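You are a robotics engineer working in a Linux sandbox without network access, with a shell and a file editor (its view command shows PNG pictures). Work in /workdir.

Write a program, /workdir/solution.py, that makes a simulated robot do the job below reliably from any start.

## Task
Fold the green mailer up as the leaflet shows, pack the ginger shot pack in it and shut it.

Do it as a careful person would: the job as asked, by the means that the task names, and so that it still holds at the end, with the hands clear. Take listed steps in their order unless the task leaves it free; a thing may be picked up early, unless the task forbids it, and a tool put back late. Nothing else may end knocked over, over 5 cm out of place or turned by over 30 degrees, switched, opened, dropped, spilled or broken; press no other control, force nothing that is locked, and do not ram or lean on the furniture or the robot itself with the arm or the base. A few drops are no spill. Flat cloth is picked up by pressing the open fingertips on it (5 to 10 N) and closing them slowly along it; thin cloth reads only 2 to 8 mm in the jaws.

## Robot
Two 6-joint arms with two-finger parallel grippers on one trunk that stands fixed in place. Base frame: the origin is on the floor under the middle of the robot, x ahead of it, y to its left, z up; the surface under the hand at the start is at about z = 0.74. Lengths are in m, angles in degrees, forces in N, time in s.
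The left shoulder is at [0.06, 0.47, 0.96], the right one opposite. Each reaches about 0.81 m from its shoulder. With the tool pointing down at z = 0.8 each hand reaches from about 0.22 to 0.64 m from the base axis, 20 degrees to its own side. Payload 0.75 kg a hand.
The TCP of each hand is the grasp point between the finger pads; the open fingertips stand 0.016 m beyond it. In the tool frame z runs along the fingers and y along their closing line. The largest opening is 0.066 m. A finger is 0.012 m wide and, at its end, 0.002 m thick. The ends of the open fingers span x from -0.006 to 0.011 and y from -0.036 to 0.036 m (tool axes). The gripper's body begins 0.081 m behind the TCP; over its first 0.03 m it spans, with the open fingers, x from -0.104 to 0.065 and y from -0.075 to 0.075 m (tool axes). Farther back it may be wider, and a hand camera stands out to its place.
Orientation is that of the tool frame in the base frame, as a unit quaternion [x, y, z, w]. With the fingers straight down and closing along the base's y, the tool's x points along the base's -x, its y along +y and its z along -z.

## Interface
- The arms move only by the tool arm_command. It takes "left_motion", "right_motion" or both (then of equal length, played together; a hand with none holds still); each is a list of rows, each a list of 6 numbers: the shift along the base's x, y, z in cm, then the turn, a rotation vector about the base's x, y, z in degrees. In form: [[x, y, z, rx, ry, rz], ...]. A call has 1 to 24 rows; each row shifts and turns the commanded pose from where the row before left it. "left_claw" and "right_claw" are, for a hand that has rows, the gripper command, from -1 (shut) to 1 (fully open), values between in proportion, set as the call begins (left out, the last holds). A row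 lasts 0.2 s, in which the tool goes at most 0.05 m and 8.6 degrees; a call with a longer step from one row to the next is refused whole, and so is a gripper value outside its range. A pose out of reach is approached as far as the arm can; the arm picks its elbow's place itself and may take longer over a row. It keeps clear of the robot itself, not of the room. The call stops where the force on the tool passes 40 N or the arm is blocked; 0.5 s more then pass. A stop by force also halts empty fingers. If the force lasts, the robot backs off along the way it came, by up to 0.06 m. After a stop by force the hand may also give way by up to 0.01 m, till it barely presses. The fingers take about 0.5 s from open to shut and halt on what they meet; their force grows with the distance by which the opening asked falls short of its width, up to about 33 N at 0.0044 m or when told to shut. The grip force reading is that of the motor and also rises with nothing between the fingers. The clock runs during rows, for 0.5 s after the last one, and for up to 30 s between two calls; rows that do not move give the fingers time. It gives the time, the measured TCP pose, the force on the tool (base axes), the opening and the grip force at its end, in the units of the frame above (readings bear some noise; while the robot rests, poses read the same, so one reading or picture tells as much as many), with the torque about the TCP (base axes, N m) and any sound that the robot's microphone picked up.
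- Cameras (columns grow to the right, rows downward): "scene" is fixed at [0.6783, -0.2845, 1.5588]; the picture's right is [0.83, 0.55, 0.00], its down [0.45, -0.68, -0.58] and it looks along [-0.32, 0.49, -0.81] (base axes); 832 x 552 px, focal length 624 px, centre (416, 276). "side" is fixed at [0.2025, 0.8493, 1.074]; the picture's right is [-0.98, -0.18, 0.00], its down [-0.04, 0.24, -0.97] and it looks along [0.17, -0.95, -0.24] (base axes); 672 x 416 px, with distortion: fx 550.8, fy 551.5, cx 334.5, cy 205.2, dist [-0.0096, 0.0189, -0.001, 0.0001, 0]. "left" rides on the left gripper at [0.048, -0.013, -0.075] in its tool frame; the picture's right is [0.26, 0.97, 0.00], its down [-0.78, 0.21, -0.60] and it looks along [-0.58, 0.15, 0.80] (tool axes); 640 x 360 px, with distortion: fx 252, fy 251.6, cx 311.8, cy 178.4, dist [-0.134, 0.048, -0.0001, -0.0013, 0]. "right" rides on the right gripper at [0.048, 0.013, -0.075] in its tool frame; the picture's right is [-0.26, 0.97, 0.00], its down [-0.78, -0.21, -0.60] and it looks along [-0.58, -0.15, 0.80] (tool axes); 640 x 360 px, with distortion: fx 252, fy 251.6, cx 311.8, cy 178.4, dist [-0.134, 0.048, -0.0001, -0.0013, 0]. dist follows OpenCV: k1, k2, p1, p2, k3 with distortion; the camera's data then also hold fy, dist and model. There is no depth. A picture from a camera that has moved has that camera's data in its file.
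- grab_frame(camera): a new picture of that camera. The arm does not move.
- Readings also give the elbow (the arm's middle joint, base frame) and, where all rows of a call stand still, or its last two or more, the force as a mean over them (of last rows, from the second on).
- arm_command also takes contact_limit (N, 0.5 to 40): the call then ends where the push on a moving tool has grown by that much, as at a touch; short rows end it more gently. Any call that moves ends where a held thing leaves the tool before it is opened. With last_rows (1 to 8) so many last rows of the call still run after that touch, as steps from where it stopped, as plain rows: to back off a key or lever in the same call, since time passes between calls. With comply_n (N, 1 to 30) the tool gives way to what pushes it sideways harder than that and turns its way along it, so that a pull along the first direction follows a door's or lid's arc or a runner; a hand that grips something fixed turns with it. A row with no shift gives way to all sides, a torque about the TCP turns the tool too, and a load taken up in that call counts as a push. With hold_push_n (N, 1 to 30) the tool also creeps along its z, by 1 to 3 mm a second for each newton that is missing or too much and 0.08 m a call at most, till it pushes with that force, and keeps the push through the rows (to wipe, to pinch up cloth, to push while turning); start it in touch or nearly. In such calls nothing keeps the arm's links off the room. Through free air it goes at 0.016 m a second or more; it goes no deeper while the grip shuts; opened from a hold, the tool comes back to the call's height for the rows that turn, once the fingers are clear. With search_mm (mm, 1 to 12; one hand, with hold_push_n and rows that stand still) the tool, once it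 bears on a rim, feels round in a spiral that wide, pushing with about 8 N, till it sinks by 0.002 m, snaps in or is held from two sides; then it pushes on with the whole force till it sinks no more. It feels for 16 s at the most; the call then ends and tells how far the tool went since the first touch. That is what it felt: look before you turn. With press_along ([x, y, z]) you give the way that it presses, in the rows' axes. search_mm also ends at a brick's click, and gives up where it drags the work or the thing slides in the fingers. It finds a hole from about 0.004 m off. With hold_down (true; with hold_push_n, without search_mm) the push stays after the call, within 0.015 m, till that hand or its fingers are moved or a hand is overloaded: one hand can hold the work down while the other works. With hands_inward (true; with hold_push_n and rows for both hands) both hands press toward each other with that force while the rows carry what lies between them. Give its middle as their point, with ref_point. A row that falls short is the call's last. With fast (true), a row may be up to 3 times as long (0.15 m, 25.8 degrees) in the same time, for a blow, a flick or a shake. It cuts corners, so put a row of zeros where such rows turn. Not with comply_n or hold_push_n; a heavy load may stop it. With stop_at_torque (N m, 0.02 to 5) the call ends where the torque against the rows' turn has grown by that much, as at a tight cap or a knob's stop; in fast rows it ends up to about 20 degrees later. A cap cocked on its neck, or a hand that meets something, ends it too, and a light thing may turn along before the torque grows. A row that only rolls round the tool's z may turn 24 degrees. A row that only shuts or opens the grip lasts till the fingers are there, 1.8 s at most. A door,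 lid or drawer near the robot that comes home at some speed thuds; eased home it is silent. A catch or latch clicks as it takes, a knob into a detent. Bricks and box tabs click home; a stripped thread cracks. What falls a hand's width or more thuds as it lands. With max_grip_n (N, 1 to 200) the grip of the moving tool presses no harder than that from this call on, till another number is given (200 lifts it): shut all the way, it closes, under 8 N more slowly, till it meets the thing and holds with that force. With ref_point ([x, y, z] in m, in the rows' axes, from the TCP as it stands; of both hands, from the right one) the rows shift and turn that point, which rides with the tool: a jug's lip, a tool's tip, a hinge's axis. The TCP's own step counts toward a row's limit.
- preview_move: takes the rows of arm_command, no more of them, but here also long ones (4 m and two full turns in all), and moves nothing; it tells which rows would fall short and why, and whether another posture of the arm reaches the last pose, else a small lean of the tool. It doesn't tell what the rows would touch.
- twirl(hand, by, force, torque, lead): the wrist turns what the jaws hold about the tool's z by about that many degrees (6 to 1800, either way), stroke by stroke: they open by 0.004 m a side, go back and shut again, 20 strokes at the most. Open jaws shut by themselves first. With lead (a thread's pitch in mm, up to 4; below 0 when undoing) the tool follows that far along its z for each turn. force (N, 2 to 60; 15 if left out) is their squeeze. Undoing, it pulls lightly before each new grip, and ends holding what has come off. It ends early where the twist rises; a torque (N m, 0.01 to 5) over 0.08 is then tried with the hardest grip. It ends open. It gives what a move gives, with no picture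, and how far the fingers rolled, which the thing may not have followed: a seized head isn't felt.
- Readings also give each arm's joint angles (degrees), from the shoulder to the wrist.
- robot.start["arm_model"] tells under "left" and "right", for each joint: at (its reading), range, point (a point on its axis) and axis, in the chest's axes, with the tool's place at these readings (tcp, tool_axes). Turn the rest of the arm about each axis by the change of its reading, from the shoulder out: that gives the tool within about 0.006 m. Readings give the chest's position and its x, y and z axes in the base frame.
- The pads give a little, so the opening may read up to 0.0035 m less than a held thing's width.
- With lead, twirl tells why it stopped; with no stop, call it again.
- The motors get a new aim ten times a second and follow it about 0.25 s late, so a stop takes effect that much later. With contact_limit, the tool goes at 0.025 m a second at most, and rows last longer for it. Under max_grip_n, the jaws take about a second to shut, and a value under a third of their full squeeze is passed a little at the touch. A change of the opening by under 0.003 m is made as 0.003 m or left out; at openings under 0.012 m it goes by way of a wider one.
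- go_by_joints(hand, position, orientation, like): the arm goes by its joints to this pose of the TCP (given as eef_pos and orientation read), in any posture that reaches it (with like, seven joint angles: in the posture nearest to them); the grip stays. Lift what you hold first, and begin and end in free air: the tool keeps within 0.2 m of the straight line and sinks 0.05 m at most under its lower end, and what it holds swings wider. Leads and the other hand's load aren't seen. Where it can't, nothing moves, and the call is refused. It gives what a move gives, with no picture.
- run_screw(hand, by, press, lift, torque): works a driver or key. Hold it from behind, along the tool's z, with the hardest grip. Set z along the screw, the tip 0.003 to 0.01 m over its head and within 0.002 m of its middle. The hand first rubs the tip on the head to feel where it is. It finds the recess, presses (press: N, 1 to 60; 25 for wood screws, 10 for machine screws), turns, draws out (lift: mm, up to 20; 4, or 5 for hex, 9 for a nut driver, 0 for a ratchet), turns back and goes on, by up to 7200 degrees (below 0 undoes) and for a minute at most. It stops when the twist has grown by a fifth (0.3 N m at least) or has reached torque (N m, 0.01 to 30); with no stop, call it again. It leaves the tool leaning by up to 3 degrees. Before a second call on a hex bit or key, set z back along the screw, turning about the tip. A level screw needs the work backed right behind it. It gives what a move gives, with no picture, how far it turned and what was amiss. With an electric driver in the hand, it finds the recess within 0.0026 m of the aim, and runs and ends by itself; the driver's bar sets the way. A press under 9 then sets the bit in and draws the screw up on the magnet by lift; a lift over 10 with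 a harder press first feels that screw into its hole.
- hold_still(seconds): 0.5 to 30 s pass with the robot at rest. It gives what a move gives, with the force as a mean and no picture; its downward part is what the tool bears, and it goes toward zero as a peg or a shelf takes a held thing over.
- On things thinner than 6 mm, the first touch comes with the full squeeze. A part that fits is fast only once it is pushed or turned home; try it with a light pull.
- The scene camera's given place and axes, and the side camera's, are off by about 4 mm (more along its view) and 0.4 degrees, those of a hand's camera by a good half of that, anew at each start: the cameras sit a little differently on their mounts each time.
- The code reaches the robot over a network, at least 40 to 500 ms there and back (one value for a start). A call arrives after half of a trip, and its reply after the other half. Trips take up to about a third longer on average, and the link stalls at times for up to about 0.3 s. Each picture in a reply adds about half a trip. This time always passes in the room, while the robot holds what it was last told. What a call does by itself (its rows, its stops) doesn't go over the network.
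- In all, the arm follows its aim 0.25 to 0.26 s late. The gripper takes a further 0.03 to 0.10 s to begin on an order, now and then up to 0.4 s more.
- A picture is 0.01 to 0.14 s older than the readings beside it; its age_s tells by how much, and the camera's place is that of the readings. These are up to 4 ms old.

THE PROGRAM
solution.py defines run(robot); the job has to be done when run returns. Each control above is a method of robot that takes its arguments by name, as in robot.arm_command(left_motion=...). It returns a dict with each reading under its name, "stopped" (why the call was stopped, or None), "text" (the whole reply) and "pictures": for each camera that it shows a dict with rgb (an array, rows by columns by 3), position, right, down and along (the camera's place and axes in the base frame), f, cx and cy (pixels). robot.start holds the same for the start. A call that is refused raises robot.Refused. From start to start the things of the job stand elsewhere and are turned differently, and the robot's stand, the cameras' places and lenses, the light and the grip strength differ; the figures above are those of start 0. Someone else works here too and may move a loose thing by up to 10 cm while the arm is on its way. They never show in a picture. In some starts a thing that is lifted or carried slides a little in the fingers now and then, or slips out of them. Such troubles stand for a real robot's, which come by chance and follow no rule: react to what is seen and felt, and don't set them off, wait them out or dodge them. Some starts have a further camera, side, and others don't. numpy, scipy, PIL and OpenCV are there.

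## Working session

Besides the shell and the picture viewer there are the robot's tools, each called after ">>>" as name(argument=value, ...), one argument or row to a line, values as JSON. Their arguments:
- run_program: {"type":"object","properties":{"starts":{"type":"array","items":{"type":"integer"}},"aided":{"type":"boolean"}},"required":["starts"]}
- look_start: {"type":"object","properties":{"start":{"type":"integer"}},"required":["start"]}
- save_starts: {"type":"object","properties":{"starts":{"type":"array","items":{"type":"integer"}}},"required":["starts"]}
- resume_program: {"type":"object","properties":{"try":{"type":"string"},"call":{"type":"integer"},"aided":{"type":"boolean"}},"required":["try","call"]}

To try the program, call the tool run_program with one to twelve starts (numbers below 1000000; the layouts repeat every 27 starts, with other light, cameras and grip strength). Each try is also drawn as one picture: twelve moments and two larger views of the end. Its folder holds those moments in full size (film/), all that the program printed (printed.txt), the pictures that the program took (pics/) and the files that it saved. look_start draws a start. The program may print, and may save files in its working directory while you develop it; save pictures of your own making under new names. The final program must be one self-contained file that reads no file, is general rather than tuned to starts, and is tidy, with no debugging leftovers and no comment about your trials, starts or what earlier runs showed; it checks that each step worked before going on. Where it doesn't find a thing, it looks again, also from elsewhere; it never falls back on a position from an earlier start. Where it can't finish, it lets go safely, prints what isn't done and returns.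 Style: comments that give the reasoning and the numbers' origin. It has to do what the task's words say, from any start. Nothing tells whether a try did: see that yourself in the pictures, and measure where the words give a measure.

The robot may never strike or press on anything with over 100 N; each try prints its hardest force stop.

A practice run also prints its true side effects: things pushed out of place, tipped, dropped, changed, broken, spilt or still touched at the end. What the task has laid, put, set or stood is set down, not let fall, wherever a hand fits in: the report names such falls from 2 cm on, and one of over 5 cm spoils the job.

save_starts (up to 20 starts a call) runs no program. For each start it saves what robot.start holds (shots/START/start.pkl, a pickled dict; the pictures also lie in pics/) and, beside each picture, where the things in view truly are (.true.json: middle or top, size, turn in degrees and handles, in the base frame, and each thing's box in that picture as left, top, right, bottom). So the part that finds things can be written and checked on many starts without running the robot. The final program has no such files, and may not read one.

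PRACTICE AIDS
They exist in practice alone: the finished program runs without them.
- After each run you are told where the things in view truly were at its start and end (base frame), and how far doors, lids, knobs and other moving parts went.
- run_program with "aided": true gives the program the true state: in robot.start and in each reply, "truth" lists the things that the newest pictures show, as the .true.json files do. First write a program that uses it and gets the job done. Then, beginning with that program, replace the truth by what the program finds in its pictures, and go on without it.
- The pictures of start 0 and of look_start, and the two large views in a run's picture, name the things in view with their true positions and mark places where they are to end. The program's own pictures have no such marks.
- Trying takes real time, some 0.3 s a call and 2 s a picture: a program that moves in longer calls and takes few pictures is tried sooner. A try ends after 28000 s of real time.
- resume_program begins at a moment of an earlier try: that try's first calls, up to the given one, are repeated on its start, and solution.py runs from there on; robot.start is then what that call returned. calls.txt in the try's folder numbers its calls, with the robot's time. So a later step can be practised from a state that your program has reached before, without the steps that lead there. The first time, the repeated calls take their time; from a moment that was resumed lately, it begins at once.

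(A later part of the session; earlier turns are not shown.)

```bash
cd /workdir; cat src/p4_worker.py src/p5_setup.py
```

```text
# ---------------------------------------------------------------- moving and looking

Pose = namedtuple("Pose", "p R force")      # of a TCP in the base frame, with the force it exerts
Fit = namedtuple("Fit", "doubt mailer spread")
NO_FORCE = np.zeros(3)


class Worker:
    """Moves the hands relative to the mailer and keeps track of it."""

    REACH = 590     # shoulder to wrist; the links add up to 606

    def __init__(self, robot):
        self.robot = robot
        self.arms = {hand: Arm(robot.start, hand) for hand in SIDE}
        self.calibration = Calibration(self.arms)
        self.mailer = Mailer().at((340, 40, 0))
        self.spread = np.full(len(PANELS) - 1, 0.3)     # how well each crease's angle is known
        self.views, self.clicks, self.last_moved = [], 0, RIGHT

    def call(self, name, **arguments):
        reply = getattr(self.robot, name)(**arguments)
        if name != "grab_frame":
            self.clicks += str(reply.get("heard", "")).count("click")
            for arm in self.arms.values():
                arm.read(reply)
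        return reply

    def wait(self, seconds):
        self.call("hold_still", seconds=seconds)

    def at(self, hand, point, R, ref=TIP, force=NO_FORCE, frame=None):
        """The pose that puts the tool's point ref at a point of the mailer's (mirrored) frame."""
        frame = frame or self.mailer
        mirror = np.diag([1.0, SIDE[hand], 1.0])
        axes = frame.axes @ mirror
        return Pose(frame.centre + axes @ (np.asarray(point, float) - R @ ref), axes @ R @ mirror, axes @ force)

    def where(self, hand, ref=TIP):
        """Where the tool's point ref has truly got to, in the mailer's (mirrored) frame."""
        mirror = np.diag([1.0, SIDE[hand], 1.0])
        p, R = self.arms[hand].true(self.arms[hand].q)
        return mirror @ self.mailer.axes.T @ (p + R @ mirror @ ref - self.mailer.centre)

    def now(self, hand, shift=NO_FORCE, force=NO_FORCE):
        """The pose last aimed for, shifted and with another force."""
        p, R = self.arms[hand].true(self.arms[hand].goal)
        axes = self.mailer.axes @ np.diag([1.0, SIDE[hand], 1.0])
        return Pose(p + axes @ shift, R, axes @ force)

    def reaches(self, hand, poses, spare=22):
        """Whether the arm gets to these poses with neither its elbow nor its wrist straight."""
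        arm = self.arms[hand]
        try:
            postures = [arm.posture(p, R) for p, R, _ in poses]
        except OutOfReach:
            return False
        return all(arm.stretch(q) < self.REACH - spare and q[4] > rad(16) for q in postures)

    def clears(self, poses, mailer):
        """Whether the gripper's body stays off the card in these poses."""
        card = cKDTree(np.vstack([mailer.points(), *mailer.faces(mailer.centre + UP * 500)]))
        return all(card.query(BODY @ R.T + p)[0].min() > 25 for p, R, _ in poses)

    def move(self, hand, *poses, **options):
        self.move_together({hand: poses}, **options)

    def move_together(self, paths, step=15, turn=5, **options):
        """Straight lines through the poses, in rows of at most step mm, turn degrees and 4 N."""
        last = {hand: Pose(*self.arms[hand].true(self.arms[hand].goal), self.arms[hand].force) for hand in paths}
        joints = {hand: [(self.arms[hand].goal, None)] for hand in paths}
        for targets in zip(*paths.values()):
            changes = [(b.p - a.p, logm(b.R @ a.R.T), b.force - a.force) for a, b in zip(last.values(), targets)]
            count = max(int(np.ceil(max(norm(p) / step, deg(norm(r)) / turn, norm(f) / 4, 0.5))) for p, r, f in changes)
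            for hand, (p, r, f) in zip(paths, changes):
                arm, a = self.arms[hand], last[hand]
                for t in np.arange(1, count + 1) / count:
                    q = arm.check(arm.solve(a.p + p * t, expm(r * t) @ a.R, joints[hand][-1][0]))
                    joints[hand].append((q, a.force + f * t))
            last = dict(zip(paths, targets))
        self.play({hand: path[1:] for hand, path in joints.items()}, **options)

    def swing(self, poses, **options):
        """Go joint by joint through free air: the way to roll a wrist the long way round."""
        goals = {hand: self.arms[hand].posture(pose.p, pose.R) for hand, pose in poses.items()}
        count = 1 + int(max((deg(np.abs(q - self.arms[hand].goal)) / [3, 3, 4, 7, 7, 8]).max()
                            for hand, q in goals.items()))
        self.play({hand: [(q, NO_FORCE) for q in np.linspace(self.arms[hand].goal, goal, count + 1)[1:]]
                   for hand, goal in goals.items()}, **options)

    def play(self, paths, opening=None, still=1, touching=False, carrying=False, **options):
        """Send joint paths as rows. Only moves that end touching nothing teach the arms' filters."""
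        begun = {hand: self.arms[hand].goal for hand in paths}
        self.last_moved = next(iter(paths))
        steps = list(zip(*paths.values()))
        rows = []
        for step in steps + steps[-1:] * still:
            row = np.array([self.arms[hand].row(*target) for hand, target in zip(paths, step)])
            parts = 1 + int(max(norm(row[:, :3], axis=1).max() / 4.9, norm(row[:, 3:], axis=1).max() / 8.5))
            rows += [row / parts] * parts
        for hand, path in paths.items():
            arm = self.arms[hand]
            if opening is not None:
                arm.claw, options[hand + "_claw"] = opening, opening / FULL * 2 - 1
            arm.trail.append(([begun[hand]] + [q for q, _ in path], arm.claw))
        for chunk in np.array_split(np.round(rows, 5), -(-len(rows) // 24)):
            motions = {hand + "_motion": chunk[:, i].tolist() for i, hand in enumerate(paths)}
            stopped = self.call("arm_command", **motions, **options)["stopped"]
            if stopped:
                # A stop takes the push out of both arms, also of the one that holds the work.
                holding = {hand: (arm.goal, arm.force) for hand, arm in self.arms.items() if hand not in paths}
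                for arm in self.arms.values():
                    arm.restart()
                if "left the tool" not in stopped:
                    raise Trouble(stopped)
                if carrying:
                    self.arms[RIGHT].trail = []
                    raise Trouble("the pack has slipped out of the fingers")
                # Card that was only leaning on both fingers has come free: go on from here.
                for hand, (q, force) in holding.items():
                    self.play({hand: [(q, force * share) for share in (0.3, 0.65, 1)]}, touching=True)
                nearest = np.argmin([sum(norm(q - self.arms[hand].q) for hand, (q, _) in zip(paths, step))
                                     for step in steps])
                return self.play({hand: path[nearest:] for hand, path in paths.items()}, None, still, True)
        for hand in paths:
            arm = self.arms[hand]
            # The arm gives about 1.5 mm for each newton, so this is noticed well before a force stop.
            if arm.astray() > 15:
                raise Trouble(f"the {hand} hand has not got to where it was sent")
            if not touching and not arm.force.any():
                arm.learn(np.abs(arm.goal - begun[hand]).max())
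                _, y, z = self.where(hand)
                if z > 170 or y > 150 and z > 55:
                    arm.trail = []

    def grip(self, hand, opening, still=3, **options):
        """Set the fingers and give them time, letting go of any push."""
        self.move(hand, self.now(hand), opening=opening, still=still, touching=True, **options)

    def lean(self, hand, force):
        self.move(hand, self.now(hand, force=vec(*force)), touching=True)

    def post(self, hand, R=None):
        """Where a hand waits beside the mailer: clear of every fold, its camera on the work."""
        p, watching, _ = self.at(hand, (-10, 205, 135), tool(0, 18, 90), frame=self.mailer.at((*self.mailer.pose[:2], 0)))
        R = watching if R is None else R
        return Pose(p + (watching - R) @ TIP, R, NO_FORCE)

    def enter(self, hand, *poses, opening=None):
        """From its post: turn the hand there, then go in."""
        self.swing({hand: self.post(hand, poses[0].R)}, opening=opening)
        self.move(hand, *poses, step=28, turn=7)

    def leave(self, *hands):
        self.move_together({hand: [self.post(hand, self.now(hand).R)] for hand in hands}, step=28)
        self.swing({hand: self.post(hand) for hand in hands}, opening=FULL)

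    def picture(self, name):
        picture = self.call("grab_frame", camera=name)["pictures"][name]
        arm = self.arms.get(name)
        view = View(name, picture, arm.q, arm.fingers()) if arm else View(name, picture)
        view.position, view.axes = self.calibration.camera(view)
        view.slack = Calibration.SLOP * (2 if name in SIDE and self.arms[name].force.any() else 0.7)
        return view

    def expect(self, name, angle, spread):
        self.mailer[name], self.spread[INDEX[name] - 1] = angle, spread

    def look(self, shift=4):
        """Fit the mailer to new pictures; it is expected within about shift mm of where it was.

        If that fits badly, it may have been moved; if that is not it either, any fold may have changed.
        """
        self.views = views = [self.picture(name) for name in (LEFT, RIGHT, "scene")]
        placed = [(view.position, view.axes) for view in views]
        best = Fit(1, self.mailer, self.spread)
        for extent, loose, enough in (((2 * shift, 2 * shift, 0), 0, 0.025), ((130, 130, 45), 0, 0.05), ((30, 30, 10), 15, 0)):
            for view, place in zip(views, placed):
                view.position, view.axes = place
            spread = np.maximum(self.spread, loose)
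            guess = find_mailer(views, self.mailer.at(best.mailer.pose), extent) if extent[0] > 8 else self.mailer
            mailer, covariance = fit(views, guess, np.r_[shift, shift, shift / 2, spread], sweep_creases(views, guess, spread))
            left = np.maximum(2 * np.sqrt(np.diag(covariance))[3:len(mailer.state)], 1.5)
            found = Fit(doubt(views, mailer), mailer, np.minimum(spread, left))
            if found.doubt < best.doubt * 0.6:
                best = found
            if best.doubt < enough:
                break
        if best.doubt > 0.12:
            raise Trouble("the mailer is not seen as it should be")
        self.mailer, self.spread = best.mailer, best.spread


# ---------------------------------------------------------------- getting ready

# The mailer's working places as (x, y, turn), all within reach of both arms. Turned by 35 degrees,
# the left hand gets behind the lid. The ears need room before the trunk, the lid a nearer place.
FOR_WALLS, FOR_SIDES, FOR_LID = vec(350, 80, 35), vec(415, 50, 0), vec(355, 5, 0)

# The hand's leans and rolls for the calibration pictures span those of the work.
FIRST_SURVEY = [(0, 15, 90), (22, 22, 150), (0, 15, 250), (-12, 35, 170), (-15, 5, 30)]
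SECOND_SURVEY = [(0, 45, 90), (20, 12, 70), (0, 0, 130), (-15, 10, 200), (10, 25, 270), (0, 42, 180), (-10, 22, 10)]

HELD = dict(carrying=True, touching=True)       # options of a move with the pack in the hand


def between(a, b, step=(10, 10, 3)):
    """The places on the way from a to b."""
    return np.linspace(a, b, int(np.abs((b - a) / step).max()) + 2)[1:]


class Preparer(Worker):
    """Finds the things, calibrates, and lays blank and pack out for the work."""

    def __init__(self, robot):
        super().__init__(robot)
        self.pack = None                # its x, y and heading
        self.packed = False
        self.for_walls = FOR_WALLS
        self.locked = set()             # the side walls that have been pressed home

    def find_blank(self):
        """Look from both sides with all cameras; if that fails, from further places."""
        for x, y, half in ((330, 30, 290), (400, 130, 200), (330, -70, 200)):
            frame = Mailer().at((x, y, 0))
            self.swing({hand: self.at(hand, (0, half, 215), tool(0, 15, 90), frame=frame) for hand in SIDE},
                       opening=FULL)
            views = [self.picture(name) for name in (LEFT, RIGHT, "scene")]
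            # The blank looks much the same turned by a third, so each sixth of a turn has its own search.
            found = [find_mailer(views, Mailer().at((380, 50, turn)), (200, 330, 30)) for turn in range(-180, 180, 60)]
            self.mailer = max(found, key=lambda mailer: sum(view.votes(mailer) for view in views) @ (1, -2))
            if doubt(views, self.mailer) < 0.25:
                return
        raise Trouble("the mailer is not to be seen")

    def survey_pose(self, hand, R):
        """Hold the hand 10 cm up with the blank in the part of its picture that the fingers leave free."""
        frame = self.mailer.at((max(self.mailer.pose[0], 320), self.mailer.pose[1], 0))
        sight, camera = R @ vec(-0.37, 0, 0.93), R @ vec(45, 0, -91)
        point = vec(30, 50, 0) + sight * (100 + camera[2]) / sight[2] - camera
        poses = (self.at(hand, point + heading(115) * nearer, R, frame=frame) for nearer in range(0, 181, 30))
        return next((pose for pose in poses if self.reaches(hand, [pose])), None)

    def calibrate(self, leans):
        """Take pictures of the blank with each hand; begin again if it has been moved meanwhile."""
        calibration = self.calibration
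        for _ in range(3):
            before, kept = calibration.values(), list(calibration.samples)
            calibration.blanks.append(self.mailer.pose)
            self.swing({hand: self.post(hand) for hand in SIDE}, opening=FULL)
            calibration.add(self.picture("scene"))
            for hand in SIDE:
                for pose in filter(None, (self.survey_pose(hand, tool(*lean)) for lean in leans)):
                    self.swing({hand: pose})
                    calibration.add(self.picture(hand))
                self.swing({hand: self.post(hand)})
                calibration.add(self.picture(hand))
            calibration.solve()
            new = [sample.view.name for sample in calibration.samples if sample.blank == len(calibration.blanks) - 1]
            if min(new.count(hand) for hand in SIDE) >= len(leans) - 1:
                self.mailer = self.mailer.at(calibration.blanks[-1])
                return self.look()
            calibration.samples = kept
            calibration.adopt(before)
            self.find_blank()
        raise Trouble("the cameras could not be calibrated")

    def find_pack(self):
        """Search the newest pictures; then turn the right hand's camera all round at its post, and higher up."""
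        self.pack = find_pack(self.views, (470, -100), (270, 380))
        for height, x_heading in ((0, 150), (0, 215), (0, 280), (0, 20), (70, 120), (70, 190), (70, 260), (70, 40)):
            if self.pack is not None:
                return
            p, R, _ = self.post(RIGHT, self.at(RIGHT, NO_FORCE, tool(0, 10, x_heading), frame=Mailer()).R)
            self.swing({RIGHT: Pose(p + UP * height, R, NO_FORCE)})
            self.views = [self.picture(RIGHT), self.picture("scene")]
            self.swing({RIGHT: self.post(RIGHT)})
            self.pack = find_pack(self.views, (470, -100), (270, 380))
        if self.pack is None:
            raise Trouble("the pack is not to be seen")

    def pack_pose(self, pack, R, height):
        """The right hand over the middle of the pack; R is in the pack's axes."""
        R = yaw(pack[2]) @ R
        return Pose(vec(*pack[:2], TABLE + height) - R @ TIP, R, NO_FORCE)

    def pack_grasp(self, pack, mailer):
        """The most upright way to take the pack across its width beside this mailer: its place, the hand's axes in it.

        The pack's heading is that of its end nearer to the shoulder; the wrist leans that way to reach farther.
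        """
        away = self.arms[RIGHT].points[0, :2] - pack[:2]
        toward = deg(np.arctan2(away[1], away[0]))
        pack = vec(*pack[:2], toward + wrap(pack[2] - toward, 180))
        across = np.sign(toward - pack[2])
        for along, side in ((0, 0), (8, 0), (16, 0), (8, 4), (16, 4), (24, 0), (24, 5), (16, 9), (32, 5), (32, 10)):
            R = tool(along, side * across, 0)
            poses = [self.pack_pose(pack, R, z) for z in (23, 50, 90)]
            if self.reaches(RIGHT, poses[:2], spare=15) and self.clears(poses, mailer):
                return pack, R
        return None, None

    def take_pack(self):
        """Grip the pack, with a last look from right above it. Gives the hand's axes in the pack's."""
        for _ in range(4):
            pack, R = self.pack_grasp(self.pack, self.mailer)
            if pack is None:
                raise Trouble("the pack lies out of reach")
            nearer = pack + heading(pack[2]) * 35
            self.enter(RIGHT, self.pack_pose(nearer, R, 130), self.pack_pose(nearer, R, 90), opening=FULL)
            self.views = [self.picture(RIGHT)]
            seen = find_pack(self.views, pack[:2], (50, 50))
            if seen is not None and norm(seen[:2] - pack[:2]) < 30 and abs(wrap(seen[2] - pack[2], 180)) < 15:
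                self.pack = pack = vec(*seen[:2], pack[2] + wrap(seen[2] - pack[2], 180))
                self.move(RIGHT, self.pack_pose(pack, R, 50))
                self.move(RIGHT, self.pack_pose(pack, R, 23), step=8)
                # 10 N holds the pack without denting the carton.
                self.grip(RIGHT, 0, still=8, max_grip_n=10)
                if abs(self.arms[RIGHT].opening - PACK_SIZE[1]) < 6:
                    return R
                self.grip(RIGHT, FULL, max_grip_n=200)
            self.move(RIGHT, self.pack_pose(pack, R, 60), self.pack_pose(nearer, R, 130), step=25)
            self.leave(RIGHT)
            self.look()
            self.find_pack()
        raise Trouble("the pack could not be gripped")

    def work_area(self):
        """Where card and right hand have still to pass lower than the pack is high."""
        def slide(mailer, goal):
            return [mailer.at(pose) for pose in between(mailer.pose, goal, (30, 30, 9))]

        def zone(place, x0, x1, width):
            points = np.array([(x, -y, 0) for x in np.linspace(x0, x1, 15) for y in np.linspace(0, width, 18)])
            return points @ yaw(place[2]).T + vec(*place[:2], 0)

        places, zones = [self.mailer], [zone(FOR_LID, -70, 90, 100)]
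        if self.mailer["front"] < 60:
            zones.append(zone(self.for_walls, -160, -100, 70))
        if self.mailer["back"] < 60:
            places += slide(self.mailer, self.for_walls)
            places.append(Mailer(places[-1].state))
            places[-1]["front"] = places[-1]["back"] = 90
        if self.mailer["right front ear"] < 60:
            zones += [zone(FOR_SIDES, -110, 35, 150), zone(FOR_SIDES, 35, 105, 180)]
        if RIGHT not in self.locked:
            places += slide(places[-1], FOR_SIDES)
            zones.append(zone(FOR_SIDES, -30, 35, 250))
        else:
            places += slide(self.mailer, FOR_LID)
        return cKDTree(np.vstack([place.points() for place in places] + zones)[:, :2])

    def clutter(self):
        """Points of the table that no camera sees bare, or where one sees another thing."""
        cells = np.array([(x, y, TABLE) for x in range(180, 700, 6) for y in range(-420, 200, 6)], float)
        bare, taken = np.zeros(len(cells), bool), np.zeros(len(cells), bool)
        for view in self.views:
            ours = view.cover(self.mailer.faces(view.position)) | pack_cover(view, self.pack)
            ours = cv2.dilate(ours, np.ones((13, 13), np.uint8)) > 0
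            other = (((view.card != 0) & ~view.wood) | view.yellow) & ~ours
            taken |= view.sample(cv2.erode(other.astype(np.uint8), np.ones((3, 3), np.uint8)), cells) > 0
            bare |= view.sample(view.wood | ours, cells) > 0
        return cKDTree(cells[taken | ~bare, :2])

    def parking_place(self):
        """None if the pack may stay; else a near place out of the way with most room round it."""
        outline, work_area = pack_points(15)[::3, :2], self.work_area()
        box = Mailer().at(FOR_LID)
        for name in ("front", "back", "left outer", "right outer", "left top", "right top", "left inner", "right inner"):
            box[name] = 90

        def room(tree, places):
            return vec(*[tree.query(place[:2] + outline @ yaw(place[2])[:2, :2].T)[0].min() for place in places])

        if room(work_area, [self.pack])[0] > 12 and self.pack_grasp(self.pack, box)[0] is not None:
            return None
        places = np.array([(x, y, turn) for x in range(264, 580, 12) for y in range(-300, 0, 12)
                           for turn in range(-225, -45, 15)], float)
        places = places[room(work_area, places) > 22]
        score = np.minimum(room(self.clutter(), places), 55) - 0.06 * norm(places[:, :2] - self.pack[:2], axis=1)
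        for place in places[np.argsort(-score)[:300]]:
            poses = [self.pack_pose(place, tool(0, 0, 0), z) for z in (23, 70)]
            if self.reaches(RIGHT, poses, spare=-5) and self.clears(poses, self.mailer) and self.clears(poses, box):
                return place
        raise Trouble("there is no room to put the pack aside")

    def park_pack(self, place):
        """Carry the pack aside, 15 mm over the table: clear of the card, and no height to fall from."""
        R = self.take_pack()
        self.move(RIGHT, self.pack_pose(self.pack, R, 38), step=6, **HELD)
        self.move(RIGHT, self.pack_pose(place, R, 38), step=12, **HELD)
        self.move(RIGHT, self.pack_pose(place, R, 23)._replace(force=-2 * UP), step=4, **HELD)
        self.release_pack(FULL)
        self.move(RIGHT, self.pack_pose(place, R, 50), self.pack_pose(place, R, 130), step=20)
        self.leave(RIGHT)
        self.look()

    def release_pack(self, opening):
        self.arms[RIGHT].trail = []
        self.grip(RIGHT, opening, max_grip_n=200)

    def drag_blank(self, goal, push=18):
        """Slide the blank under two fingertips: they grip the card better than the table does, but creep by a tenth."""
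        start = self.mailer.pose
        whole = vec(*(goal - start)[:2], np.clip(wrap(goal[2] - start[2]), -70, 70)) * 1.1

        def press(hand, spot, lean, pose, z, force=0):
            R = yaw(-pose[2] * SIDE[hand]) @ tool(*heading(110)[:2] * lean, 150)
            return self.at(hand, (*spot, z), R, leading(R, -UP, tip_corners()), -UP * force, self.mailer.at(pose))

        def choose(hand, goal):
            for lean in (5, 16, 28):
                for spot in ((0, 115), (0, 165), (77, 108), (150, 90)):
                    poses = [press(hand, spot, lean, pose, 3) for pose in (start, (start + goal) / 2, goal)]
                    if self.reaches(hand, poses) and min(pose.p[0] for pose in poses) > 255:
                        return spot, lean
            return None

        # Where no pair of spots stays in reach all the way, a part of the way is gone.
        for goal in (start + whole * share for share in (1, 0.6, 0.35)):
            chosen = {hand: choose(hand, goal) for hand in SIDE}
            if all(chosen.values()):
                break
        else:
            raise Trouble("the blank lies out of reach")
        way = [start, *between(start, goal)]

        def both(pose, z, force=0):
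            return {hand: [press(hand, *chosen[hand], pose, z, force)] for hand in SIDE}

        self.swing({hand: poses[0] for hand, poses in both(start, 70).items()}, opening=0)
        self.look()
        if norm(self.mailer.pose - start) < 6:
            self.move_together(both(start, 18))
            self.move_together(both(start, 7), step=6)
            self.move_together(both(start, 3, push), step=3)
            paths = {hand: [press(hand, *chosen[hand], pose, 3, push) for pose in way] for hand in SIDE}
            # The table's friction, about 0.35 of the push, is asked for too.
            self.move_together({hand: [b._replace(force=b.force + (b.p - a.p) / max(norm(b.p - a.p), 2) * push * 0.35)
                                       for a, b in zip(path, path[1:])] for hand, path in paths.items()})
            self.mailer = self.mailer.at(goal)
            self.move_together({hand: both(goal, 13)[hand] + both(goal, 70)[hand] for hand in SIDE})
        self.swing({hand: self.post(hand) for hand in SIDE}, opening=FULL)
        self.look(shift=10)

    def get_ready(self):
        self.find_blank()
        self.calibrate(FIRST_SURVEY)
        self.mailer["base"] = wrap(self.mailer["base"])
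        # The table may end not far before a blank that lies far out, so that stays about as far out.
        self.for_walls = vec(np.clip(self.mailer.pose[0] - 20, FOR_WALLS[0], 380), *FOR_WALLS[1:])
```

```bash
cd /workdir; sed -n 1,300p src/p6_folds.py
```

```text
# ---------------------------------------------------------------- folding
#
# What the numbers rest on: a crease yields at about 12 degrees under 1 N m for each metre of its
# length, and keeps half of the angle it was taken to, or 0.6 of it if held there for 5 s. So a
# wall that is to stand at 85 degrees is taken to 145. That moment would slide or tip the light
# mailer, so the other hand always holds it.

class Edge:
    """A point on a flat panel's edge, which a finger takes up round the crease."""

    def __init__(self, work, hand, crease, outward, point, inward, force):
        self.work, self.hand = work, hand
        self.crease, self.point = vec(*crease, CARD / 2), vec(*point, 0)
        self.outward, self.inward = heading(outward), heading(inward)
        self.force = force      # what bends the crease from this point

    def turned(self, angle, point):
        turn = expm(np.cross(self.outward, UP) * rad(angle))
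        return self.crease + turn @ (point - self.crease), turn

    def finger(self, R, opening):
        """The tip's corners of the finger that has the edge on its inner side."""
        return tip_corners(opening, (1 if R[:, 1] @ self.inward < 0 else -1) if opening else 0)

    def catch(self, R, push):
        """Set an open finger on the table and its pad against the edge. Gives the touch and the pad's point."""
        work, hand, inward = self.work, self.hand, self.inward
        corners = self.finger(R, FULL)
        pad = leading(R, inward, corners)
        edge = self.point + UP * ((R @ pad)[2] - (corners @ R.T)[:, 2].min())

        def at(before, height, force=NO_FORCE):
            return work.at(hand, edge - inward * before + UP * height, R, pad, force)

        work.move(hand, at(22, 45), step=28, turn=7, opening=FULL)
        work.move(hand, at(20, 15))
        work.move(hand, at(14, 5), step=5)
        work.move(hand, at(9, 0, -6 * UP), step=4)
        work.move(hand, at(0, 0, 3 * inward - 6 * UP), at(0, 0, max(push + 1, 10) * inward - 5 * UP), step=3)
        return edge + inward * np.clip((work.where(hand, pad) - edge) @ inward, -3, 1), pad

    def lift(self, R, top, push, follow):
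        """Raise the edge by the pad's friction, so that the crease keeps a gap to get a finger into."""
        edge, pad = self.catch(R, push)

        def at(angle, share=1, gap=0):
            point, turn = self.turned(angle, edge + self.outward * gap)
            force = turn @ (self.inward * push + UP * self.force * min(1, angle / 15)) * share
            return self.work.at(self.hand, point, expm(np.cross(self.outward, UP) * rad(angle * follow)) @ R, pad, force)

        self.work.move(self.hand, *map(at, np.linspace(0, top, 9)[1:]), step=8)
        self.work.move(self.hand, at(top * 0.9, 0, 2), at(top * 0.6, 0, 6), at(top * 0.3, 0, 10))

    def use(self, opening, table):
        """How the finger lies under the panel. Rows: angle, the tool's leans and heading, depth, offset."""
        self.opening, self.table = opening, table

    def under(self, angle, share=0, gap=0):
        *lean, depth, offset = lookup(angle, self.table)
        R, corners = tool(*lean), self.finger(tool(*lean), self.opening)
        facing = -self.outward * np.sin(rad(max(angle, 60))) + UP * min(np.cos(rad(angle)), 0)
        pad = leading(R, facing, corners)
        point, turn = self.turned(angle, self.point + self.outward * gap + np.cross(UP, self.outward) * offset)
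        # The edge rides on the finger's face while that is steeper than the panel, else the tip bears.
        slope = deg(np.arccos(-R[:, 2] @ self.outward)) + (0 if self.opening else 21)
        steeper = rad(max(angle, slope))
        point = point - depth * (self.outward * np.cos(steeper) + UP * np.sin(steeper))
        point[2] = max(point[2], 1 + (R @ pad)[2] - (tip_corners(self.opening) @ R.T)[:, 2].min())
        lever = (self.point - self.crease) @ self.outward
        force = turn @ (UP + self.inward * np.tan(rad(np.clip(slope - angle, 0, 50)))) * self.force * share
        force *= lever / (lever - depth)
        return self.work.at(self.hand, point, R, pad, force)

    def get_under(self, angle):
        work, hand, beside = self.work, self.hand, self.under(angle, gap=12)
        work.move(hand, beside._replace(p=beside.p + UP * 30), step=28, turn=7, opening=self.opening)
        work.move(hand, beside, step=8)
        work.move(hand, self.under(angle), self.under(angle, 0.6), step=4)

    def sweep(self, angles, share=0, gap=0, step=10):
        way = [angle for a, b in zip(angles, angles[1:]) for angle in np.linspace(a, b, int(abs(b - a) / 8) + 2)[1:]]
        self.work.move(self.hand, *(self.under(angle, share, gap) for angle in way), step=step, touching=True)


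class Folder(Preparer):
    """The folds, one method for each."""

    def hover(self, hand, pose, opening):
        """Go to a pose just short of the work and look, since the mailer may have been moved meanwhile."""
        before = self.mailer.pose
        self.enter(hand, pose(), opening=opening)
        self.look()
        if norm(self.mailer.pose - before) > 15:
            raise Trouble("the mailer has been moved")

    def hold_down(self, hand, x, y, R, force, opening=0):
        """Press a panel that stays flat onto the table."""
        lowest = leading(R, -UP, tip_corners(opening))

        def at(z, push=0):
            return self.at(hand, (x, y, z), R, lowest, -UP * push)

        self.hover(hand, lambda: at(80), opening)
        self.move(hand, at(60), at(20))
        self.move(hand, at(7), step=6)
        self.move(hand, at(3, force), step=3)

    def lift_off(self, hand, shift=(0, 10, 80)):
        self.move(hand, self.now(hand, UP * 10), self.now(hand, shift))

    def raise_edge(self, name, edge, R, top, push, follow, least):
        """Lift a flat panel till it stays up by the least angle.

        The pad slips if it presses too little, and also if it presses so hard that the mailer gives way.
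        """
        for extra in (0, 2, -2, 3):
            if self.mailer[name] >= least:
                return
            edge.lift(R, top, push + extra, follow)
            self.expect(name, least, 6)
            self.move(edge.hand, self.now(edge.hand, UP * 45 - edge.inward * 15))
            self.look()
        if self.mailer[name] < least:
            raise Trouble(f"the {name} wall does not come off the table")

    def fold_front(self):
        R = tool(-8, 12, 270)
        self.enter(RIGHT, self.at(RIGHT, (-110, 75, 80), R), opening=FULL)
        self.hold_down(LEFT, 27, -8, tool(27, 24, 225), 22)
        self.lean(LEFT, (-6, 0, -22))
        self.look()
        edge = Edge(self, RIGHT, (-WALL_X, 0), 180, (-100.3, 30), 0, 4)
        self.raise_edge("front", edge, R, 38, 9, 0, least=4.5)
        self.lean(LEFT, (-3, 0, -20))
        edge.use(26, [(20, -20, 14, 270, 7, 0), (45, -20, 14, 270, 8, 0), (80, -18, 16, 270, 12, 0),
                      (110, -18, 18, 270, 10, 0), (150, -18, 20, 270, 9, 0)])
        edge.get_under(self.mailer["front"])
        edge.sweep([self.mailer["front"], 143], share=1)
        self.expect("front", 80, 15)
        self.wait(8)
        edge.sweep([143, 100], step=15)
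        edge.sweep([100, 80], gap=4)
        self.move(RIGHT, self.now(RIGHT, (-5, 20, 45)))
        self.lift_off(LEFT, (30, 40, 80))

    def start_back(self):
        """Back wall and lid rise as one. They are taken by a wing's corner, which the left hand reaches."""
        R = tool(0, 18, 118)
        self.enter(LEFT, self.at(LEFT, (170, 170, 120), R), opening=FULL)
        self.hold_down(RIGHT, -22, 15, tool(4, 16, 270), 15, opening=FULL)
        self.look()
        edge = Edge(self, LEFT, (WALL_X, 0), 0, (189, 93), 195, 1.8)
        self.raise_edge("back", edge, R, 30, 8, 0.55, least=1.5)
        edge.use(FULL, [(45, 0, 18, 118, 17, 0), (90, 5, 18, 92, 17, 0)])
        edge.get_under(self.mailer["back"])
        edge.sweep([self.mailer["back"], 88], share=1)
        self.expect("back", 36, 12)
        self.expect("lid", 1, 3)
        self.expect("left wing", 1, 3)
        edge.sweep([88, 60], gap=2)
        edge.sweep([60, 40], gap=12)
        self.move(LEFT, self.now(LEFT, (0, 60, 10)))
        self.lift_off(RIGHT)

    def fold_back(self):
        """Push the lid over from behind; past 126 degrees the tip slides down to spare the lid's crease."""
        self.hold_down(RIGHT, -10, 165, tool(0, 25, 110), 18)
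        self.look()
        edge, angle = Edge(self, LEFT, (WALL_X, 0), 0, (244, 40), 180, 1.2), self.mailer["back"]
        edge.use(0, [(40, 12, 18, 150, 17, 0), (70, 24, 14, 170, 17, 0), (95, 28, 12, 180, 20, -25),
                     (126, 16, 12, 180, 25, -35), (131, 16, 12, 180, 95, -35), (136, 16, 12, 180, 152, -30),
                     (170, 8, 12, 180, 152, -30)])
        beside = edge.under(angle, gap=25)
        self.enter(LEFT, beside._replace(p=beside.p + self.mailer.axes @ vec(0, 110, 40)), opening=0)
        edge.get_under(angle)
        edge.sweep([angle, 126, 131, 136, 152], share=1)
        self.expect("back", 84, 15)
        self.wait(8)
        edge.sweep([152, 136], step=15)
        self.move(LEFT, *(self.at(LEFT, point, tool(*lean, 180)) for point, lean in (
            ((50, 15, 40), (28, 10)), ((75, 25, 50), (32, 10)), ((115, 60, 70), (28, 15)), ((90, 190, 110), (10, 15)))))
        self.lift_off(RIGHT)
        for hand in SIDE:
            self.expect(hand + " back ear", -3, 3)

    def pinch_front(self, hand, y, R):
        """Take the front wall between the fingers, low down. Gives that pose for any place of the mailer."""
        def at(z, x=-WALL_X, frame=None):
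            return self.at(hand, (x, y, z), R, frame=frame)

        self.hover(hand, lambda: at(85, -58), 40)
        self.move(hand, at(70, -58), at(16, -56))
        self.move(hand, at(16), opening=0, still=3, touching=True)
        if not 0.5 < self.arms[hand].opening < 8:
            raise Trouble("the front wall is not between the fingers")
        self.expect("front", 89, 3)
        return lambda pose: at(16, frame=self.mailer.at(pose))

    def release_front(self, hand):
        self.lean(hand, NO_FORCE)
        self.grip(hand, 40)
        self.lift_off(hand, (-8, 20, 75))

    def carry(self, goal):
        """Slide the mailer along by its front wall. Close beside a side wall the fingers need more lean."""
        y, R = (44, tool(0, 20, 270)) if self.mailer["right outer"] > 45 else (25, tool(0, 12, 270))
        ends = [self.mailer, self.mailer.at(goal)]
        hand = RIGHT if self.reaches(RIGHT, [self.at(RIGHT, (-WALL_X, y, 16), R, frame=end) for end in ends], 10) else LEFT
        front = self.mailer["front"]
        pinched = self.pinch_front(hand, y, R)
        way = between(self.mailer.pose, goal, (12, 12, 4))
        self.mailer = self.mailer.at(goal)
        self.move(hand, *map(pinched, way), touching=True)
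        self.release_front(hand)
        self.expect("front", front, 4)

    def push_ear(self, hand, wall, table, first, last, hold):
        """Take an ear round with the shut fingers. Rows: angle, the tool's leans and heading, radius, height."""
        end = 1 if wall == "back" else -1
        flanks = np.array([[x, y, -d] for d in range(0, 44, 2) for x in (-4.5 - TAPER * d, 4.5 + 0.34 * d)
                           for y in (-2.5 - TAPER * d, 2.5 + TAPER * d)])

        def at(angle, gap=0, push=0):
            *lean, radius, z = lookup(angle, table)
            R, along, normal = tool(*lean), heading(90 + end * angle), heading(90 + end * (angle + 90))
            crease = vec((WALL_X + z / np.tan(rad(self.mailer[wall]))) * end, 85, z)
            # Of the fingers' flanks, what lies within the ear's outline touches first.
            points = flanks @ R.T
            out = points @ along + radius
            points = points[(points[:, 2] + z < np.interp(out, [24, 47.6], [45, 29])) & (out < 50)]
            return self.at(hand, crease + along * radius - normal * (1.5 + (points @ normal).max() + gap), R,
                           force=normal * push)

        beside = at(first, gap=9)
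        self.move(hand, beside._replace(p=beside.p + self.mailer.axes @ vec(0, 20 * SIDE[hand], 45)), step=28, turn=7)
        self.move(hand, beside)
        self.move(hand, *(at(angle, push=1.5) for angle in np.arange(last, first, -6)[::-1]), step=8)
        self.expect(f"{hand} {wall} ear", last * (0.58 if hold else 0.45), 20)
        if hold:
            self.wait(hold)
        self.move(hand, *map(at, np.linspace(last, last * 0.55, 5)[1:-1]), at(last * 0.55, gap=4))
        self.move(hand, self.now(hand, (-10 if hold else 0, 20, 45)))

    def fold_ears(self, hand):
        """The lid's wing stands over the back ear, so that ear is first nudged out from under it."""
        self.hold_down(OTHER[hand], -12, 120, tool(-8, 26, 170), 20)
        self.look()
        self.enter(hand, self.at(hand, (60, 175, 70), tool(0, 35, 90)), opening=0)
        self.push_ear(hand, "back", [(0, 0, 35, 90, 41, 13), (50, 0, 35, 90, 41, 18)], -3, 50, 0)
        self.move(hand, self.at(hand, (0, 180, 80), tool(0, 5, 60)), self.at(hand, (0, 160, 80), tool(-22, 3, 10)), step=25)
        self.push_ear(hand, "back", [(25, -29, 3, 0, 40, 15), (80, -22, 6, 0, 37, 20)], 19, 148, 5)
        self.push_ear(hand, "front", [(0, -20, 4, 20, 40, 10), (50, -16, 14, 20, 42, 11), (70, -10, 20, 20, 42, 12),
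                                      (98, -10, 20, 20, 31, 14), (150, -12, 12, 15, 35, 17)], -2, 148, 5)
        self.expect("front", self.mailer["front"] - 3, 5)
        self.expect("back", self.mailer["back"] - 2, 4)
        self.move(hand, self.at(hand, (-20, 170, 80), tool(0, 10, 60)), step=25)
        self.lift_off(OTHER[hand])

    def square_back(self, hand):
        """Push the lid upright again: with the back wall leaning, its ears stand too high for the side walls."""
        R = tool(2, 48, 180)
        self.enter(hand, self.at(hand, (20, 190, 110), R), self.at(hand, (95, 150, 110), R),
                   self.at(hand, (95, 100, 105), R), opening=0)
        self.move(hand, self.at(hand, (52, 100, 105), R), step=8, touching=True)
        self.move(hand, self.at(hand, (85, 100, 105), R), self.at(hand, (85, 170, 105), R))
        self.expect("back", 85, 4)
        self.leave(hand)

    def curl_side(self, hand):
        """Take the flap's end up by friction, to leave a gap under it.

        A hard push along the flap would buckle its last crease, which is better left stiff. So the
        pad turns under the edge as that rises, and the push eases off.
        """
        edge = Edge(self, hand, (0, 138), 90, (-6, 187.7), 270, 1.5)
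        self.swing({hand: self.post(hand, self.at(hand, NO_FORCE, tool(0, 10, 180)).R)})
        point, pad = edge.catch(tool(0, 10, 180), 6)

        def at(angle, push, up=edge.force, gap=0):
            p, turn = edge.turned(angle, point + edge.outward * gap)
            return self.at(hand, p, tool(0, min(10 + angle * 0.7, 32), 180), pad, turn @ (edge.inward * push + UP * up))

        self.move(hand, at(0, 8, -2), at(8, 7, 1), at(20, 4.5), at(32, 3.5), at(44, 3), at(56, 3), at(68, 2), step=8)
        self.expect(hand + " outer", 3, 5)
        self.expect(hand + " top", 20, 10)
        self.expect(hand + " inner", 3, 4)
        self.wait(2)
        self.move(hand, at(50, 0, 0, 2), at(25, 0, 0, 12))
        self.move(hand, self.now(hand, (0, 10, 50)))

    def outer_pad(self, hand, opening, y, z, lean, force=(0, 0)):
        """The pad of the finger that is outside the side wall, at y and z."""
        R = tool(*lean)
        return self.at(hand, (0, y, z), R, vec(3, np.sign(R[1, 1]) * opening / 2, 16), vec(0, *force))

    def raise_side(self, hand):
        """Wedge a finger under the curled flap and take the outer wall up against the ears."""
        def at(y, z, lean_y, force=(0, 0), lean_x=0):
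            return self.outer_pad(hand, FULL, y, z, (lean_x, lean_y, 180), force)
```

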